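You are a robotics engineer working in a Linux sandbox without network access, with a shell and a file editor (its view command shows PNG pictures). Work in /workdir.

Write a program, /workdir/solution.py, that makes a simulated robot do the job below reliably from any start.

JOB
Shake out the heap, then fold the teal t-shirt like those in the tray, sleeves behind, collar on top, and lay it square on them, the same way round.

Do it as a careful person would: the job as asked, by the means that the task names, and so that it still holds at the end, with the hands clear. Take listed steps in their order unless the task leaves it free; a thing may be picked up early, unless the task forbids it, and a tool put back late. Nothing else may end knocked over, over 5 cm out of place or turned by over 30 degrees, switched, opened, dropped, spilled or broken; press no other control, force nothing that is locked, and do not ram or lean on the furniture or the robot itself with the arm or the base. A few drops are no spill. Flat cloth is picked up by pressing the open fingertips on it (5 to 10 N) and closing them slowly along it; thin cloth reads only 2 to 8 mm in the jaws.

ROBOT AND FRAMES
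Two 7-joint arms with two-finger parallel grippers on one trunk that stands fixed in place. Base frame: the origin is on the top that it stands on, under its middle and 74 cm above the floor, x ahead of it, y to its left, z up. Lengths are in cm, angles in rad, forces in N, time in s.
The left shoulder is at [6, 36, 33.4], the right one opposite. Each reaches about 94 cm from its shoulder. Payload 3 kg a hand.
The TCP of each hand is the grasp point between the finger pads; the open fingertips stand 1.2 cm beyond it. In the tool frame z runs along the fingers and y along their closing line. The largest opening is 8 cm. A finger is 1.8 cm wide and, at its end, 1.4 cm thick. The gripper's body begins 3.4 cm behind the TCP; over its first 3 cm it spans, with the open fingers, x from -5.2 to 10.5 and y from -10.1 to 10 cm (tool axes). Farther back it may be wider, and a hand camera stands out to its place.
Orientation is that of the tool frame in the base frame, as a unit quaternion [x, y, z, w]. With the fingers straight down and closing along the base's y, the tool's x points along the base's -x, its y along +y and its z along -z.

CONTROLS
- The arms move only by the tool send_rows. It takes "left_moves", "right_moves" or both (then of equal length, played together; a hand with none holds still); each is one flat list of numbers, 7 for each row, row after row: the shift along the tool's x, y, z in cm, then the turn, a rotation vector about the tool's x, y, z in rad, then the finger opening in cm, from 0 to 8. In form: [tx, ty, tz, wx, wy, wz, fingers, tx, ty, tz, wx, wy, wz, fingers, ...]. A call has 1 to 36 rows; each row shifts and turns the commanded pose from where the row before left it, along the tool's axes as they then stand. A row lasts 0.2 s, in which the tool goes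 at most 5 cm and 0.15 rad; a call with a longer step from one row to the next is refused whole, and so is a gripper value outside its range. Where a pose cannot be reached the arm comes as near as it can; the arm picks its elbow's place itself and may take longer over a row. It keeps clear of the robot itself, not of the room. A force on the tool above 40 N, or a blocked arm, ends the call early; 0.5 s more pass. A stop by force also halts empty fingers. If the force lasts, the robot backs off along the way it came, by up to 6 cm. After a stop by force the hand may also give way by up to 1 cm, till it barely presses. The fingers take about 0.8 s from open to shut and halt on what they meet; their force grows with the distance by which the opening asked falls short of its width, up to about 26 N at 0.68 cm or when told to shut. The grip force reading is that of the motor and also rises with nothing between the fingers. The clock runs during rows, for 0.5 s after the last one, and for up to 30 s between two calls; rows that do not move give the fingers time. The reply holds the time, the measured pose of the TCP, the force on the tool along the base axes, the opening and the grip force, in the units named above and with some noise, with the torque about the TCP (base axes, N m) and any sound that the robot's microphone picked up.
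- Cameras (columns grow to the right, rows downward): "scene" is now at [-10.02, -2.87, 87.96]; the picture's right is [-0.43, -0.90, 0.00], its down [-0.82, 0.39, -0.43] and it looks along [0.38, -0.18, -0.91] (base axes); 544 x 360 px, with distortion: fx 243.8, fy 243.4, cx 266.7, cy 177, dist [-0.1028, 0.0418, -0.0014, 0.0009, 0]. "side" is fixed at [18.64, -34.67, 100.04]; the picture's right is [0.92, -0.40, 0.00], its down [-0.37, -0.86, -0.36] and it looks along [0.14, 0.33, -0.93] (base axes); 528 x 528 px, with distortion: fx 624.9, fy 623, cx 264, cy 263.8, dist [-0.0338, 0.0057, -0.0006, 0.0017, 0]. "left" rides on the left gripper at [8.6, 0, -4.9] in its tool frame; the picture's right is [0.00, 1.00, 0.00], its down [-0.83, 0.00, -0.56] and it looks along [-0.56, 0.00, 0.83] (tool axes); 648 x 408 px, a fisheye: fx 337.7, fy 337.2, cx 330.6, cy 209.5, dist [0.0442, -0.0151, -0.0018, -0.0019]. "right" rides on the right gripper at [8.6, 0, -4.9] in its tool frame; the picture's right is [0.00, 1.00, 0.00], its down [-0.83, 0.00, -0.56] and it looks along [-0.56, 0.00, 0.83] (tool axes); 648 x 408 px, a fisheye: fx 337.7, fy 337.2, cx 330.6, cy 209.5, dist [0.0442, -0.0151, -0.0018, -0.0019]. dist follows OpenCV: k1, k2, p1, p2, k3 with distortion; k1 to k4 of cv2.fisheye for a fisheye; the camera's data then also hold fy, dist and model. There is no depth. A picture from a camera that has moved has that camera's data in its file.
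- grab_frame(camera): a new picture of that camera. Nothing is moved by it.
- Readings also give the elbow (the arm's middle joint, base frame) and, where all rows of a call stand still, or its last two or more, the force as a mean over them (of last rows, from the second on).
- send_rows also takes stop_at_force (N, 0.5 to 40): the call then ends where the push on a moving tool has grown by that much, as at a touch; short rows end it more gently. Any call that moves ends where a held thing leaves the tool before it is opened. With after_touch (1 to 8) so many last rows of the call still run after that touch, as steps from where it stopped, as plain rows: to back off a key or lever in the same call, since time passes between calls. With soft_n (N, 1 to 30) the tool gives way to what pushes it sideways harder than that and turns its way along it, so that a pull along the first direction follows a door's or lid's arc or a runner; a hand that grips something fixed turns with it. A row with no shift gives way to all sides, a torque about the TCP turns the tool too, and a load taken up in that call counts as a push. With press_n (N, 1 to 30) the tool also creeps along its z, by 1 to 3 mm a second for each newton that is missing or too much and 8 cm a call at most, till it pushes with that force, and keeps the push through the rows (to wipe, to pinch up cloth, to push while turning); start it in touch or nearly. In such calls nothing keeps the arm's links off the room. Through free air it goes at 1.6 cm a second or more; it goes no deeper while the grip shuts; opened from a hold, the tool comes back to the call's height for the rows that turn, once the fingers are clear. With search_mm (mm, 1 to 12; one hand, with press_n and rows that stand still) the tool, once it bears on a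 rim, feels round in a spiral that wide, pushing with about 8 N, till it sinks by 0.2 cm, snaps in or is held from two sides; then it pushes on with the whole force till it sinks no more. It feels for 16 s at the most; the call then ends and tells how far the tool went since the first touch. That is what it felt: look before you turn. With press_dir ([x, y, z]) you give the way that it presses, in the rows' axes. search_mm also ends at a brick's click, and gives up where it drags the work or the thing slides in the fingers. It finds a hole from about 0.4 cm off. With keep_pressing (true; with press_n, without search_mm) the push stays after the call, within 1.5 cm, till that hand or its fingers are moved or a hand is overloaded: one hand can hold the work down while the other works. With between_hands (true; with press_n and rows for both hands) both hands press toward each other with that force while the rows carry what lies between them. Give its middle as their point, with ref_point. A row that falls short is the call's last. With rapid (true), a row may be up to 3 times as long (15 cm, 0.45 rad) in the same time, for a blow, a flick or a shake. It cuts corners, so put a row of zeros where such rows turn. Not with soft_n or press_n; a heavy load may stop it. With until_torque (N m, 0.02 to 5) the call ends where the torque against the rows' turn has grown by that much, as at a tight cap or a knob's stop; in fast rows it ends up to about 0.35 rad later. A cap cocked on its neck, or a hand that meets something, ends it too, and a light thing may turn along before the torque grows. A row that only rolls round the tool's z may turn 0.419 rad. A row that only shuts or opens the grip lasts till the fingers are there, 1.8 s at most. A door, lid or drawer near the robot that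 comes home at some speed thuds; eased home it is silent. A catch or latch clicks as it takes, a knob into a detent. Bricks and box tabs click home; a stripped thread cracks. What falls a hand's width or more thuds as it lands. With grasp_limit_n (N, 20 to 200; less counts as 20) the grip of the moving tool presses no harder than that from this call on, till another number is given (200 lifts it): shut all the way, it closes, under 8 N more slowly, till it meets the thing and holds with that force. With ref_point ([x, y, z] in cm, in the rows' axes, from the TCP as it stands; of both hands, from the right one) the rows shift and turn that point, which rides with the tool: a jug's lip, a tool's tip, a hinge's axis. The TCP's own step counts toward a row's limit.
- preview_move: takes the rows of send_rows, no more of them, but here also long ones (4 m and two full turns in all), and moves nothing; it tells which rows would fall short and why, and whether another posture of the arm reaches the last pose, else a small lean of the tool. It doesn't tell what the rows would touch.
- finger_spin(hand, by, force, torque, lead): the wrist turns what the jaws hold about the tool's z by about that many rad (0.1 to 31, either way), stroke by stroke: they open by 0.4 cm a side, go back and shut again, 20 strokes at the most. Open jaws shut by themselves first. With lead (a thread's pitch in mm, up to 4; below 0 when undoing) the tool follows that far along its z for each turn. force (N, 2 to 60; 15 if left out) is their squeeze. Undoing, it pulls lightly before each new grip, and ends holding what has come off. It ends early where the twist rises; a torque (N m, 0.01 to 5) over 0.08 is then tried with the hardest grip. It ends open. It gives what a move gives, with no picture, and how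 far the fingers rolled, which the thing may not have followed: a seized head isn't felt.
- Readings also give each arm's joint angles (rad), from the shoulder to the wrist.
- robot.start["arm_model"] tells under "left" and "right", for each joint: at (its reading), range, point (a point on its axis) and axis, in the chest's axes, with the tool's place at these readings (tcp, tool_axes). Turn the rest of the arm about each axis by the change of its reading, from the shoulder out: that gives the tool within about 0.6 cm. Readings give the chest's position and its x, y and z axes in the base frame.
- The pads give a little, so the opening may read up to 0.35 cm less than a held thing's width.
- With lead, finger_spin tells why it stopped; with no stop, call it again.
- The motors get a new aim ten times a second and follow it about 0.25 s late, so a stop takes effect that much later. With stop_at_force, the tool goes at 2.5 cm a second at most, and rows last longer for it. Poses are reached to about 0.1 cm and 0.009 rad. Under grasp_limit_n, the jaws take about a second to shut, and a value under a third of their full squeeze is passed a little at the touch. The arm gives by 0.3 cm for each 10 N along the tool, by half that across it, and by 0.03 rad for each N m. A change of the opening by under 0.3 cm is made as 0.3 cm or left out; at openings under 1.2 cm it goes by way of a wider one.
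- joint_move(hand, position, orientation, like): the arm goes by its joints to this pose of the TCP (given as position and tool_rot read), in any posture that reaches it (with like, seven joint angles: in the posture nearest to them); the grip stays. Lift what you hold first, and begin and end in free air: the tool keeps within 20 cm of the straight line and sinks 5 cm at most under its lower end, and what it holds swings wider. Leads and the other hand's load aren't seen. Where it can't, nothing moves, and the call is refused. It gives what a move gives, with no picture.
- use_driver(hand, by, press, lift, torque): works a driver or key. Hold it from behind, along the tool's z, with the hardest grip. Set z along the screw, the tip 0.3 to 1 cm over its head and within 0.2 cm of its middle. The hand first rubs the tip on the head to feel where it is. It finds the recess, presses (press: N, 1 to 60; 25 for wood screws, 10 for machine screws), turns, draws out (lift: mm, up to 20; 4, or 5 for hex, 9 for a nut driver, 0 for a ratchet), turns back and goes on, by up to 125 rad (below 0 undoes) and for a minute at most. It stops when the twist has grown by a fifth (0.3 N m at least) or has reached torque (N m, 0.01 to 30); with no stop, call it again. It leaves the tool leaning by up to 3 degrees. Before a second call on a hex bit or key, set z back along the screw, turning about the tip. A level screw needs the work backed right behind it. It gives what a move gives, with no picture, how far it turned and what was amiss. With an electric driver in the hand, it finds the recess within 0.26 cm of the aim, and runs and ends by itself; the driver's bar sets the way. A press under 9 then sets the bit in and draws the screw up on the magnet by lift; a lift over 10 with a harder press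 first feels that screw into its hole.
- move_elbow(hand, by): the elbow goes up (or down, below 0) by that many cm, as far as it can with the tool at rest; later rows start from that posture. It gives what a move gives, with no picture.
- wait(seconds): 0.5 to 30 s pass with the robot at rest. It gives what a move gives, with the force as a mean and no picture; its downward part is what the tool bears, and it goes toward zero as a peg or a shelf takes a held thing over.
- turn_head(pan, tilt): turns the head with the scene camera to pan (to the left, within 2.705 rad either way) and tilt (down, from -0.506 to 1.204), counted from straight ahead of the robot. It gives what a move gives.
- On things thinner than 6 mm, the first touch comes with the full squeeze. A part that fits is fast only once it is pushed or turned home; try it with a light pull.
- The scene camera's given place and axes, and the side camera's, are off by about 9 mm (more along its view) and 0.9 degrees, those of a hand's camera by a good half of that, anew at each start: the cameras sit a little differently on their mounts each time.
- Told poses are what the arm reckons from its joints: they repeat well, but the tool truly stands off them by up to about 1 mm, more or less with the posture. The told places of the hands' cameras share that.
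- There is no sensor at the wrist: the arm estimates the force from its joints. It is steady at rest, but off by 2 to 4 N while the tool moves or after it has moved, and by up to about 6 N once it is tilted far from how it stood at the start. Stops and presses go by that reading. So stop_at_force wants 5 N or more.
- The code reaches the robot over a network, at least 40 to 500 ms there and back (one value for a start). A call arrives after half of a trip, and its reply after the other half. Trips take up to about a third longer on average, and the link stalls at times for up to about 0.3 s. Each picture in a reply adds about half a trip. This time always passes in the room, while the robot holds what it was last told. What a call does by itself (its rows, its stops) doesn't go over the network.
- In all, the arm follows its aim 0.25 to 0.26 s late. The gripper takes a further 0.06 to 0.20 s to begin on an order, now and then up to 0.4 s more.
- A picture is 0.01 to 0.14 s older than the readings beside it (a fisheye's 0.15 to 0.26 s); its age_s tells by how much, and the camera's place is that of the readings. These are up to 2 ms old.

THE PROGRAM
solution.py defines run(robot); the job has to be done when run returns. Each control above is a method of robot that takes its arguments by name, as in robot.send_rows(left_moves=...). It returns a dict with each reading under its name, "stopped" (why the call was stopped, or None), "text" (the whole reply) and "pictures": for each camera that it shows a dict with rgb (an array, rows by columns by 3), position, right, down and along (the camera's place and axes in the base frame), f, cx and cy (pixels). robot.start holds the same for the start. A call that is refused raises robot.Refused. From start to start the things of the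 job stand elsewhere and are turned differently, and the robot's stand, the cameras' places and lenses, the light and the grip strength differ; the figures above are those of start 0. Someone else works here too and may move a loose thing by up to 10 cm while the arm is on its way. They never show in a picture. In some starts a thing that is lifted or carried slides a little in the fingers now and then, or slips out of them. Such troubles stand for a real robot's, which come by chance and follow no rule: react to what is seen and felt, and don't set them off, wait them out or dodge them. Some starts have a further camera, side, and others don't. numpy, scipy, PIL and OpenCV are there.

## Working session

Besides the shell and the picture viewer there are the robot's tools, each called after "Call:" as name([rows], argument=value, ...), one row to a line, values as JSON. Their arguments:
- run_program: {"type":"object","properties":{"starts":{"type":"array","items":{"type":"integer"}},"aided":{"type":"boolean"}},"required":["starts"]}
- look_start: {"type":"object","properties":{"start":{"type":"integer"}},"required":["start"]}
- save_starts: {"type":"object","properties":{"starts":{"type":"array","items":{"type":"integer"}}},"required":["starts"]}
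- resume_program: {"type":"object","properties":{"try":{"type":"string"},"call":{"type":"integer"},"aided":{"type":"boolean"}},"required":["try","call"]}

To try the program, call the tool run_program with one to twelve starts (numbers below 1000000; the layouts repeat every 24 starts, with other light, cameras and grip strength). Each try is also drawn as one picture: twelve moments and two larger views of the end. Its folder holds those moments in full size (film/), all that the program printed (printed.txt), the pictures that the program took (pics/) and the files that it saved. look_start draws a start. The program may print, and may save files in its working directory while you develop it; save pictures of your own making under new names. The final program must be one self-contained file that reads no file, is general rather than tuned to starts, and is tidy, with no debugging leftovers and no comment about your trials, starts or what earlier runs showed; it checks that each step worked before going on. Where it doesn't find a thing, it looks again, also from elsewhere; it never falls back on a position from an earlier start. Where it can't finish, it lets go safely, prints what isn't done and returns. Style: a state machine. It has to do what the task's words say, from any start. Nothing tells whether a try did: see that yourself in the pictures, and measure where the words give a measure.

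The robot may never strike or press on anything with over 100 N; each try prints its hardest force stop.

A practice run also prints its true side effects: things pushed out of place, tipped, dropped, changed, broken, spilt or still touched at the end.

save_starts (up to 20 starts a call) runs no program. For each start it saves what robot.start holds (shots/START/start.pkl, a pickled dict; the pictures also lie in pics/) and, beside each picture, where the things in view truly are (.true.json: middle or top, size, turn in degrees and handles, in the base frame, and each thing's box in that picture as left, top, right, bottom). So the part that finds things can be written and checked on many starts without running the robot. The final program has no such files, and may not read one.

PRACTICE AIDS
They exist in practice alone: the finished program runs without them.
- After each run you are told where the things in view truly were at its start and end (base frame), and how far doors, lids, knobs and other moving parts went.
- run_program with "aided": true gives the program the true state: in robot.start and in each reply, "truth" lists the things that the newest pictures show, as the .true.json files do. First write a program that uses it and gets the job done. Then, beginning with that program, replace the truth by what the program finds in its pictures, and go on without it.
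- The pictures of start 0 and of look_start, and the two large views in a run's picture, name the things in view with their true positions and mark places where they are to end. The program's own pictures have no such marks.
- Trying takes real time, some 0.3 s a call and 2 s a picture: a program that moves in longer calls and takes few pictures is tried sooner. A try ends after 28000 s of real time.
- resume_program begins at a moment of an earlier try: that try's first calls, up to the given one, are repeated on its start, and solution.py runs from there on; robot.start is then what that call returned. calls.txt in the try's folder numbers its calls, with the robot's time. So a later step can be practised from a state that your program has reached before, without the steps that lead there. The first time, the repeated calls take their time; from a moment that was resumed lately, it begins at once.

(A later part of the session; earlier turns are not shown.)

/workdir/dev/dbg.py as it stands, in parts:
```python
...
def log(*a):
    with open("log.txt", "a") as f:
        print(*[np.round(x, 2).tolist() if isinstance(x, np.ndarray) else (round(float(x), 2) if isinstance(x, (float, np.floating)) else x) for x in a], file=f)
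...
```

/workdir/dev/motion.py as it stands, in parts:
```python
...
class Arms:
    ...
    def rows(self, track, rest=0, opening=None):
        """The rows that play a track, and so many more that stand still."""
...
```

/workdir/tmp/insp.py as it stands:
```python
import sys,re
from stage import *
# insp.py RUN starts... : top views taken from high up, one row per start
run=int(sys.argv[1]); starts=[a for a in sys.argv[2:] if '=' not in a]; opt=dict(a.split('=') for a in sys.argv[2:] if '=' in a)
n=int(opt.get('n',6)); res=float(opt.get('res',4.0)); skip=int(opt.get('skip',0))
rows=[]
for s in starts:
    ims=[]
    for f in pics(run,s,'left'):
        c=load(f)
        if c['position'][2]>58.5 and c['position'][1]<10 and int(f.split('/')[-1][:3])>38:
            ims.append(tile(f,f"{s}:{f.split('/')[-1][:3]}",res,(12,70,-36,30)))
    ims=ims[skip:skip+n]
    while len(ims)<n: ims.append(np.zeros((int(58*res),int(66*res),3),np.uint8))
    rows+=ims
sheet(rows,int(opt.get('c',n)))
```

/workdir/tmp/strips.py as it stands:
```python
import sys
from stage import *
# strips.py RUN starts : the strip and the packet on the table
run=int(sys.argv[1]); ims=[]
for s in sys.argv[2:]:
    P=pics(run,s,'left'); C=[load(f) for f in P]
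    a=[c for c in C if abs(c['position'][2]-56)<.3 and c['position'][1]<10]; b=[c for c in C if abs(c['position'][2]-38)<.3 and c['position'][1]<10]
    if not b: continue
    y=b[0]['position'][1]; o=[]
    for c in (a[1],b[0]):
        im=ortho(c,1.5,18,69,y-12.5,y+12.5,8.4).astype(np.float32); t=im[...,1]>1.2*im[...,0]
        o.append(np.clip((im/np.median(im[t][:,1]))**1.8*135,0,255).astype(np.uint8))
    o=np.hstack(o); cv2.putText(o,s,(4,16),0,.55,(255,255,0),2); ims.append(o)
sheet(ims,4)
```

View /workdir/tmp/o.png

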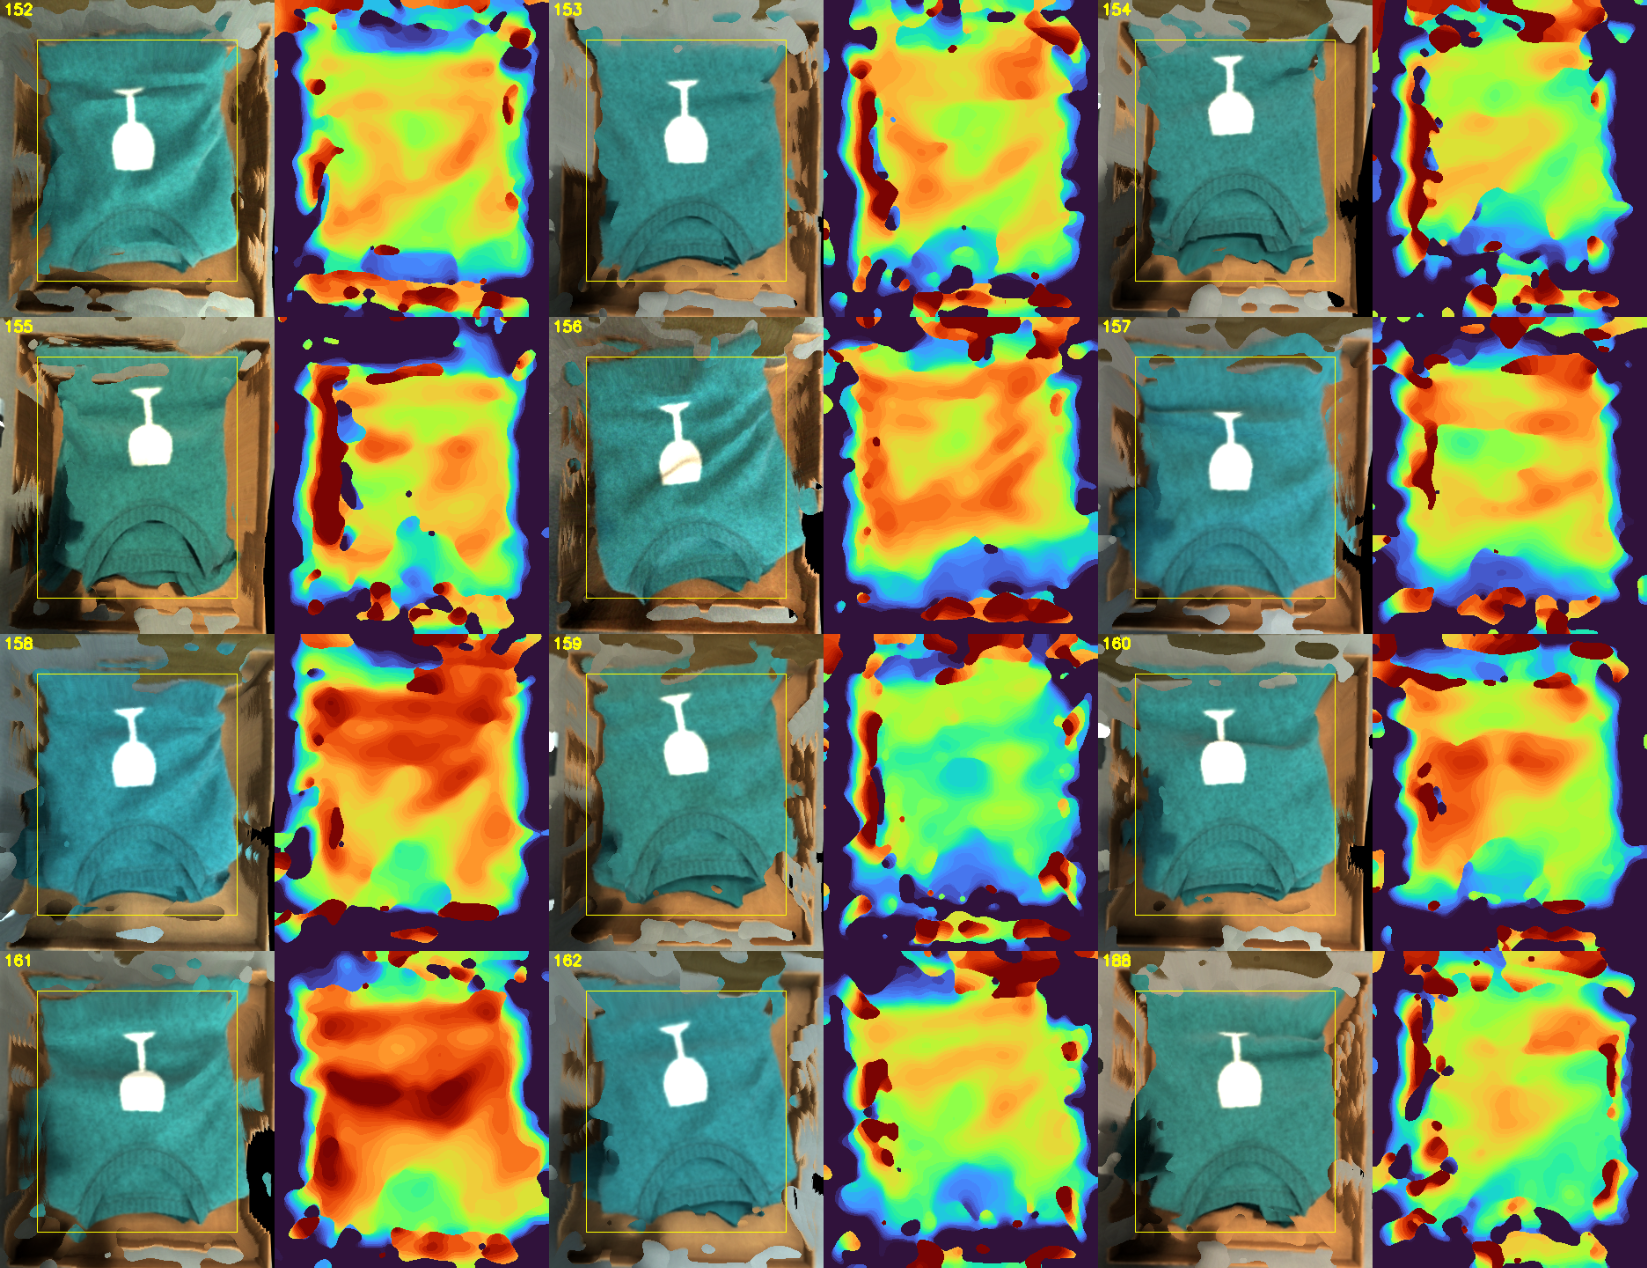

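```bash
cd /workdir && cat > tmp/ln.py <<'E'
import sys,re,json,ast,numpy as np
def arrs(l): return [json.loads(x) for x in re.findall(r'\[[^\]\[]*\]',l)]
run=int(sys.argv[1]); rows=[]
for s in sys.argv[2:]:
    L=open(f'/workdir/runs/{run:03d}_start{s}/log.txt').read().split('\n')
    m=[i for i,l in enumerate(L) if l.startswith('measure')][-2:]
    T=lambda i:ast.literal_eval([l for l in L[:i] if 'TRUTH' in l][-1].split('TRUTH')[1].strip())
    o0,o1=[np.array(arrs(L[i])[0]) for i in m]; l0=float(L[m[0]].split()[-3]); l1=float(L[m[1]].split()[-3])
    p=[l for l in L if l.startswith('pile')][-1]; mid=np.array(arrs(p)[0]); a=np.radians(float(p.split(']')[1].split()[0])); plen=arrs(p)[1][1]
    fin=T(len(L)); neck=(np.array(fin['neck'][:2])-mid)@[np.cos(a),np.sin(a)]
    hem=np.mean((np.array(fin['own_corners'])[:2,:2]-mid)@[np.cos(a),np.sin(a)])
    c=arrs([l for l in L if l.startswith('check')][-1])
    pin=[l for l in L if l.startswith('[pinched')][-1]; gaps=list(map(float,re.findall(r'gap=(\S+)',pin)))
    t1=T(m[1]); r=[l0,plen,o0[0]+l0-o1[0],t1['neck'][0]-o1[0],t1['neck'][0]-T(m[0])['neck'][0],np.mean([h[0] for h in t1['own_corners'][:2]])-t1['neck'][0],l1,np.mean(gaps),np.degrees(a),neck,hem-neck,c[1][1]]
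    rows.append(r); print(s,*[f'{x:6.2f}' for x in r])
print('    strip  pile  est   true  moved hem-nk packet gap  angle  neck  hem-nk foldend')
R=np.array(rows); print(R.mean(0).round(2)); print(R.std(0).round(2)); print(np.corrcoef(R.T)[9].round(2))
E
python3 tmp/ln.py 56 152 153 154 155 156 157 158 159 160 161 162 188; python3 tmp/ln.py 50 103 104 105 107 52 54 60 61 93 99;  cd tmp; python3 strips.py 56 152 153 154 155 156 157 158 159 160 161 162 188
```

```text
152  43.63  21.72  20.63  20.10   0.70   1.50  22.02   0.88   1.13  -9.79   1.48  11.61
153  43.73  21.86  21.57  19.40  -1.20   2.40  22.13   0.82   9.76  -9.49   0.49  11.79
154  43.11  21.46  21.17  18.98  -1.50   3.50  22.42   0.96   7.12  -7.13  -1.13  12.31
155  43.19  21.80  20.02  18.03  -0.80   5.20  24.31   0.82  -6.63  -8.96  -2.03  10.72
156  44.03  22.12  21.05  20.61   0.70   0.90  22.00   0.81  11.79  -9.67   2.06  12.81
157  43.47  21.72  20.84  20.71   0.90   0.05  21.73   0.77   3.86 -10.52   2.44  11.68
158  44.16  22.14  22.21  19.19  -1.60   3.75  23.54   0.74   6.59  -8.84  -1.09  11.55
159  43.37  21.55  21.07  19.00  -1.20   3.45  22.55   0.85   8.84  -7.76  -1.11  12.81
160  43.76  21.86  21.91  19.49  -1.40   2.45  22.39   0.86  -2.06  -8.77  -0.10  11.88
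161  44.27  22.43  22.21  20.14  -0.60   1.70  23.10   0.79   8.38  -9.84   0.34  12.14
162  43.53  21.72  21.49  19.39  -0.80   2.80  23.10   0.86   9.38  -8.68  -0.41  12.34
188  41.08  21.72  21.98  19.08  -1.90   2.00  21.83   0.81   5.89  -9.18  -0.41  11.86
    strip  pile  est   true  moved hem-nk packet gap  angle  neck  hem-nk foldend
[ 4.344e+01  2.184e+01  2.135e+01  1.951e+01 -7.300e-01  2.480e+00
  2.259e+01  8.300e-01  5.340e+00 -9.050e+00  4.000e-02  1.196e+01]
[0.79 0.26 0.65 0.73 0.93 1.33 0.74 0.06 5.18 0.89 1.32 0.55]
[-0.18 -0.52  0.03 -0.66 -0.66  0.69  0.26  0.65  0.06  1.   -0.75  0.3 ]
103  43.71  21.80  21.32  21.30   1.10  -1.70  22.51   0.80  18.66 -10.73   3.48  11.77
104  44.04  21.71  21.53  20.55   0.40   0.35  21.68   0.75   1.19 -10.40   2.58  11.43
105  43.99  21.86  21.60  20.29   0.10   0.60  22.00   0.79  10.16 -10.00   2.06  11.93
107  43.69  21.79  21.49  19.72  -0.60   1.80  22.64   0.89  -6.76  -8.21   0.30  12.33
52  43.89  21.78  21.81  19.70  -0.80   1.70  22.29   0.80   1.66  -8.29   1.35  12.01
54  43.99  22.11  21.91  21.07   0.40  -1.05  22.44   0.77   6.00 -10.23   3.57  12.23
60  43.52  21.84  21.51  20.80   0.20   0.25  22.01   0.83  12.07  -9.13   2.93  12.28
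61  43.63  21.76  21.27  20.27   0.50   0.80  21.59   0.83   3.27  -9.83   2.22  11.32
93  43.62  21.73  21.36  20.19   0.20   1.35  22.51   0.82  -6.20  -9.84   2.23  11.38
99  43.68  21.66  22.11  20.14  -1.00   0.45  21.90   0.80 -12.17 -10.78   1.81  11.04
    strip  pile  est   true  moved hem-nk packet gap  angle  neck  hem-nk foldend
[43.78 21.8  21.59 20.4   0.05  0.45 22.16  0.81  2.79 -9.74  2.25 11.77]
[0.18 0.12 0.26 0.5  0.62 1.06 0.35 0.04 8.96 0.88 0.93 0.43]
[-0.17  0.03 -0.1  -0.64 -0.47  0.7   0.32  0.67 -0.16  1.   -0.67  0.61]
```

View /workdir/tmp/o.png

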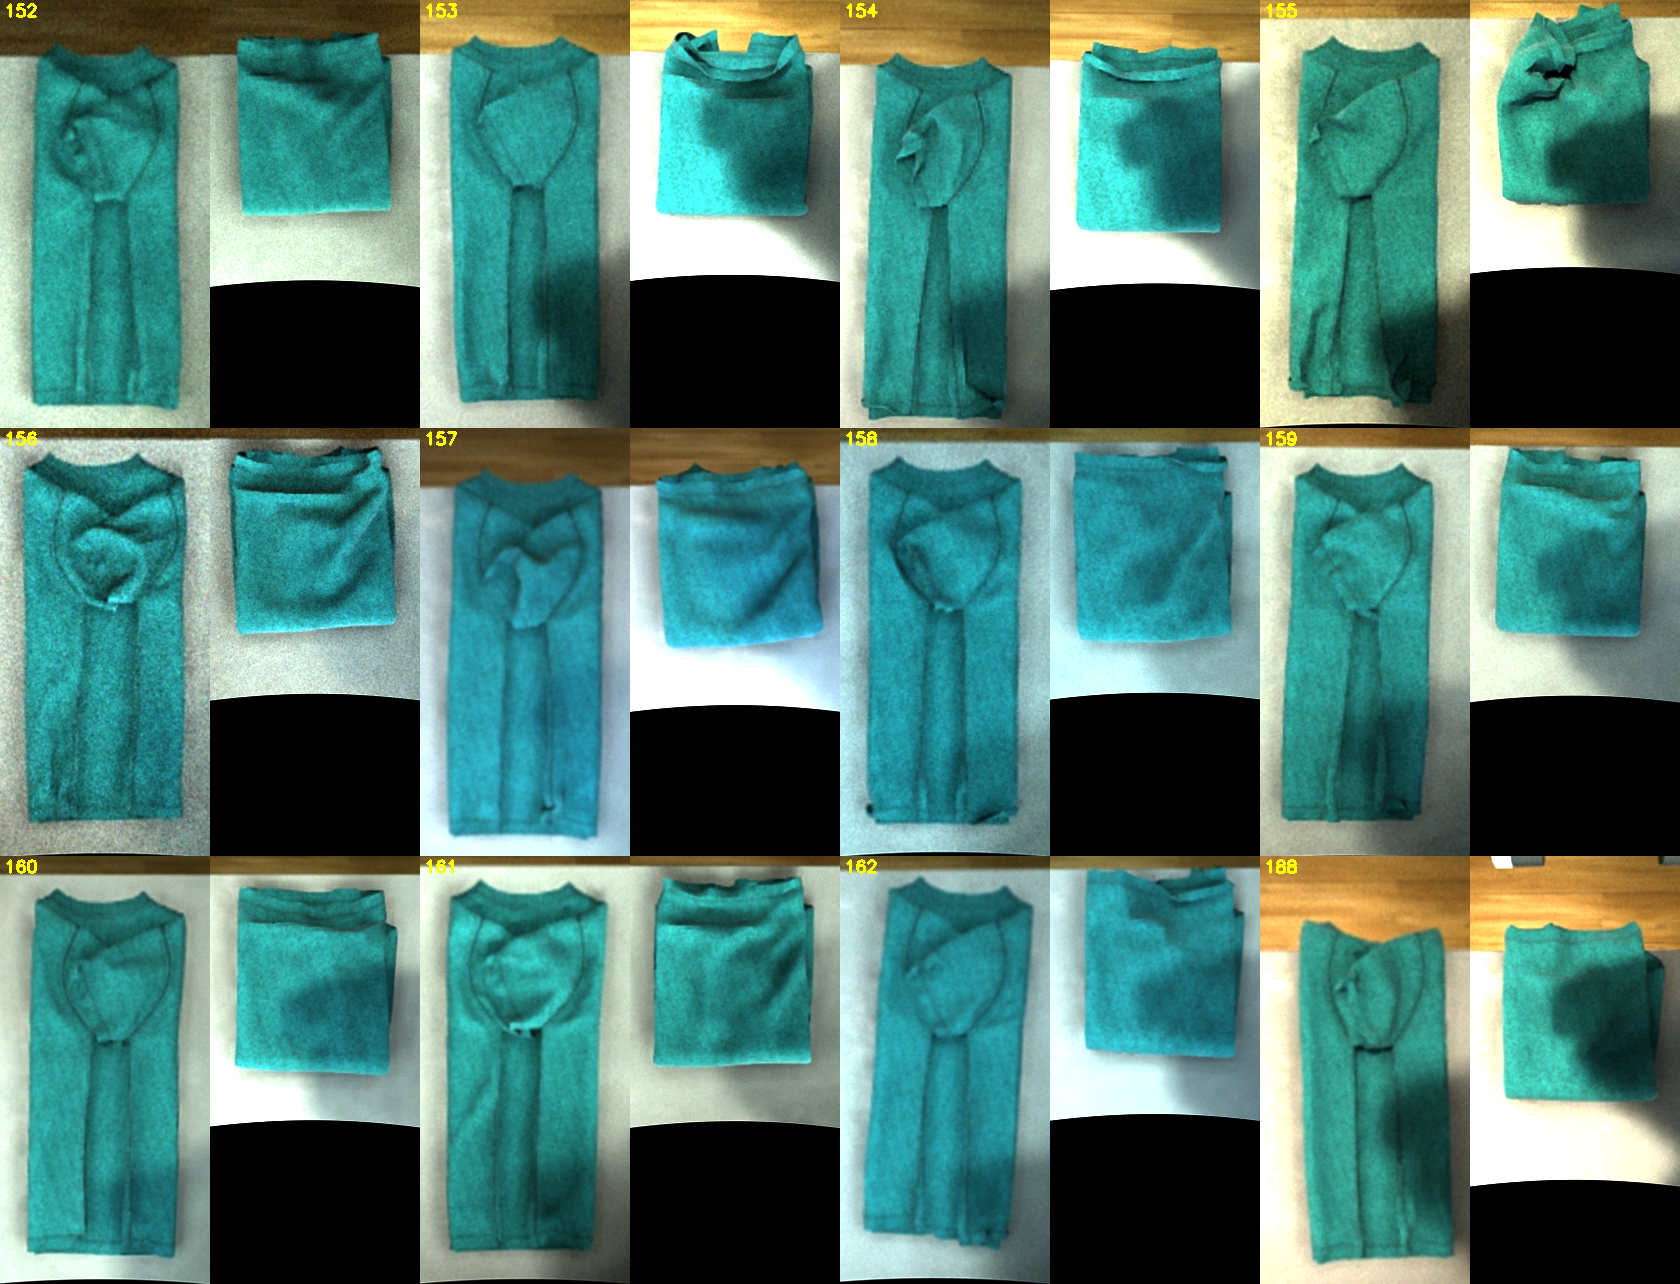

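```bash
cd /workdir && for a in 056_start155 056_start162 050_start93 056_start154 056_start158; do echo "== $a"; grep -E "^\[STATE draw_flat|^\[pinched|SETBACK|^inspect|SHORT|STATE recover|STATE fold_left" runs/$a/log.txt | awk '/draw_flat/{p=1} /fold_left/{p=0} p' | sed -E 's/real=[0-9]+//; s/E=\[[^]]*\]//g; s/stopped in row ([0-9]+) \((left|right) hand\).*/F40 \1 \2/' | cut -c1-230; done; echo; for r in 048 050 051 056; do for d in runs/${r}_start*; do grep -A6 "^\[STATE draw_flat" $d/log.txt | grep -m1 "^\[pinched" | sed -E 's/.*gap=([0-9.]+).*gap=([0-9.]+).*/\1,\2/' | tr '\n' ' '; done; echo; done
```

```text
== 056_start155
[STATE draw_flat] t=140.0  L [42.79, -10.52, 52.98, 0.0, -0.27, -0.0] gap=3.46 F=[3.6, 1.5, -1.5]  R [40.97, -76.03, 28.02, 0.2, 0.0, 0.0] gap=3.53 F=[0.2, -1.2, 0.2] 
[pinched] t=152.2  L [41.44, 3.39, 1.67, -1.64, -0.0, -0.0] gap=0.0 F=[1.5, 1.0, 4.2]  R [39.7, -24.61, 1.5, 1.51, 0.01, 0.01] gap=0.36 F=[-0.6, -2.5, 10.3] 
SETBACK the pinch caught no cloth
[STATE recover] t=153.1  L [41.42, 3.43, 2.88, -1.64, -0.0, -0.0] gap=0.0 F=[1.2, 0.1, 0.8]  R [39.63, -24.65, 2.5, 1.51, 0.0, 0.0] gap=0.36 F=[0.0, -0.8, -0.9] 
inspect area 1025.64 cut False hem [38.15, -10.04] -4.77 0.4 motif 0.0 edge 68.0
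[STATE draw_flat] t=167.2  L [42.79, -10.51, 52.97, 0.0, -0.27, -0.0] gap=3.99 F=[3.2, 0.6, 1.0]  R [41.02, -75.95, 28.01, 0.2, 0.0, 0.0] gap=3.96 F=[0.1, -1.1, 0.5] 
[pinched] t=179.8  L [41.38, 3.27, 1.53, -1.65, -0.0, -0.0] gap=0.0 F=[0.7, 0.7, 5.0]  R [39.2, -24.01, 1.52, 1.48, 0.0, 0.01] gap=0.33 F=[0.2, -1.7, 5.8] 
SETBACK the pinch caught no cloth
[STATE recover] t=180.7  L [41.43, 3.28, 2.7, -1.65, -0.0, -0.0] gap=0.0 F=[1.3, -0.7, -0.6]  R [39.14, -24.04, 2.53, 1.48, -0.0, 0.01] gap=0.33 F=[-0.7, 0.5, -0.3] 
inspect area 1025.0 cut False hem [37.69, -10.0] -5.86 0.41 motif 0.0 edge 68.0
[STATE draw_flat] t=194.8  L [42.75, -10.55, 52.94, 0.0, -0.27, 0.0] gap=3.99 F=[3.6, -0.6, 1.0]  R [41.06, -75.93, 28.02, 0.2, 0.0, -0.0] gap=4.03 F=[0.4, -1.5, 0.0] 
[pinched] t=207.5  L [41.61, 2.93, 1.57, -1.68, 0.01, 0.0] gap=0.4 F=[1.1, -1.0, 4.9]  R [38.78, -23.82, 1.55, 1.46, 0.0, 0.0] gap=0.4 F=[0.8, -1.4, 3.6] 
inspect area 1432.96 cut False hem [23.11, -11.18] -3.4 0.5 motif 0.0 edge 68.0
== 056_start162
[STATE draw_flat] t=142.3  L [44.95, -8.0, 52.65, 0.0, -0.31, 0.0] gap=3.47 F=[2.5, -0.8, 0.4]  R [41.08, -75.96, 27.96, 0.2, -0.0, 0.0] gap=3.52 F=[0.1, -0.2, -1.1] 
[pinched] t=155.5  L [41.05, 6.25, 1.64, -1.65, 0.0, 0.0] gap=0.0 F=[-0.7, -1.8, 3.5]  R [38.83, -21.56, 1.48, 1.49, 0.0, -0.0] gap=0.39 F=[-0.6, 1.8, 5.4] 
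SETBACK the pinch caught no cloth
[STATE recover] t=156.3  L [41.02, 6.27, 2.84, -1.66, 0.0, 0.0] gap=0.0 F=[1.2, -0.7, 1.0]  R [38.79, -21.53, 2.43, 1.49, 0.0, -0.01] gap=0.39 F=[0.0, 0.3, -0.9] 
inspect area 1033.92 cut False hem [37.81, -7.01] -5.79 0.38 motif 0.0 edge 68.0
[STATE draw_flat] t=170.8  L [44.89, -8.03, 52.72, -0.0, -0.32, 0.0] gap=4.0 F=[2.0, -0.8, 0.8]  R [41.02, -75.92, 28.02, 0.2, 0.0, 0.0] gap=3.98 F=[-0.1, 1.0, -0.3] 
[pinched] t=183.7  L [41.34, 6.23, 1.59, -1.68, -0.0, -0.0] gap=0.32 F=[2.2, -0.4, 4.7]  R [38.49, -21.4, 1.49, 1.47, 0.01, 0.0] gap=0.46 F=[-1.7, 1.7, 5.4] 
inspect area 1461.76 cut False hem [23.12, -8.24] -3.89 0.41 motif 0.0 edge 68.0
== 050_start93
[STATE draw_flat] t=141.5  L [45.59, -8.01, 52.47, 0.0, -0.35, 0.0] gap=3.52 F=[0.6, -0.4, -1.7]  R [40.99, -76.02, 27.99, 0.2, -0.0, 0.0] gap=3.52 F=[1.0, 0.4, 0.8] 
[pinched] t=154.0  L [39.62, 6.07, 1.51, -1.64, 0.0, -0.01] gap=0.43 F=[0.5, -1.0, 5.0]  R [37.61, -21.6, 1.54, 1.51, -0.0, 0.0] gap=0.0 F=[1.8, -0.5, 3.5] 
SETBACK the pinch caught no cloth
[STATE recover] t=154.9  L [39.54, 6.08, 2.41, -1.64, -0.0, -0.0] gap=0.4 F=[1.2, -0.3, -1.3]  R [37.57, -21.62, 2.64, 1.51, -0.0, 0.0] gap=0.0 F=[-0.6, -0.2, 0.9] 
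inspect area 949.52 cut False hem [36.35, -7.39] -3.13 0.5 motif 0.0 edge 63.0
[STATE draw_flat] t=168.9  L [45.6, -8.02, 52.41, -0.0, -0.36, 0.0] gap=4.0 F=[1.1, 0.1, -0.1]  R [41.0, -75.97, 27.97, 0.21, 0.0, 0.0] gap=4.0 F=[1.3, -1.9, 1.7] 
[pinched] t=181.3  L [39.55, 5.83, 1.49, -1.64, 0.01, -0.0] gap=0.4 F=[0.3, -0.8, 5.5]  R [37.73, -21.55, 1.56, 1.5, 0.0, -0.0] gap=0.24 F=[-0.2, -0.6, 5.4] 
inspect area 1479.56 cut False hem [21.37, -7.58] -1.77 0.52 motif 0.0 edge 63.0
== 056_start154
[STATE draw_flat] t=159.7  L [45.31, -7.97, 52.42, -0.0, -0.35, -0.0] gap=3.49 F=[-0.9, 0.9, 0.1]  R [41.0, -76.04, 28.02, 0.2, -0.0, 0.0] gap=3.47 F=[-1.6, 1.0, -0.5] 
[pinched] t=171.3  L [39.11, 4.95, 1.47, -1.63, 0.0, 0.0] gap=0.39 F=[-2.3, -2.0, 4.8]  R [37.66, -22.46, 1.46, 1.51, 0.01, 0.0] gap=0.39 F=[-1.7, 0.8, 6.4] 
inspect area 1456.04 cut False hem [21.39, -8.58] -2.38 0.52 motif 0.0 edge 62.8
== 056_start158
[STATE draw_flat] t=139.1  L [42.74, -10.02, 52.89, -0.0, -0.27, -0.0] gap=3.48 F=[0.8, -0.2, -1.4]  R [40.94, -76.0, 28.05, 0.2, 0.0, 0.0] gap=3.46 F=[0.5, 0.7, 0.3] 
[pinched] t=151.6  L [40.64, 3.97, 1.47, -1.64, 0.0, -0.0] gap=0.39 F=[-1.9, -1.6, 5.6]  R [39.02, -23.83, 1.51, 1.51, 0.0, -0.0] gap=0.39 F=[0.2, 1.2, 5.5] 
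inspect area 1488.0 cut False hem [23.12, -10.64] 0.7 0.57 motif 0.0 edge 68.2

0.42,0.42 0.34,0.21 0.36,0.36 0.38,0.35 0.33,0.37 0.28,0.48 0.33,0.41 0.44,0.4 0.38,0.38 0.53,0.47 0.36,0.36 0.39,0.36 
0.25,0.37 0.39,0.25 0.42,0.34 0.41,0.41 0.36,0.29 0.34,0.34 0.35,0.38 0.3,0.18 0.36,0.32 0.43,0.0 0.43,0.45 
0.43,0.4 0.43,0.47 0.34,0.25 0.36,0.35 0.29,0.38 0.48,0.38 0.24,0.34 0.42,0.24 0.43,0.0 0.38,0.38 0.36,0.46 0.36,0.36 
0.35,0.35 0.42,0.26 0.39,0.39 0.0,0.36 0.38,0.27 0.34,0.34 0.39,0.39 0.36,0.42 0.4,0.4 0.35,0.41 0.0,0.39 0.36,0.25 
```

```bash
cd /workdir/tmp && python3 insp.py 56 155 162 154 n=5 c=5 res=5.2
```

```text
(no output)
```

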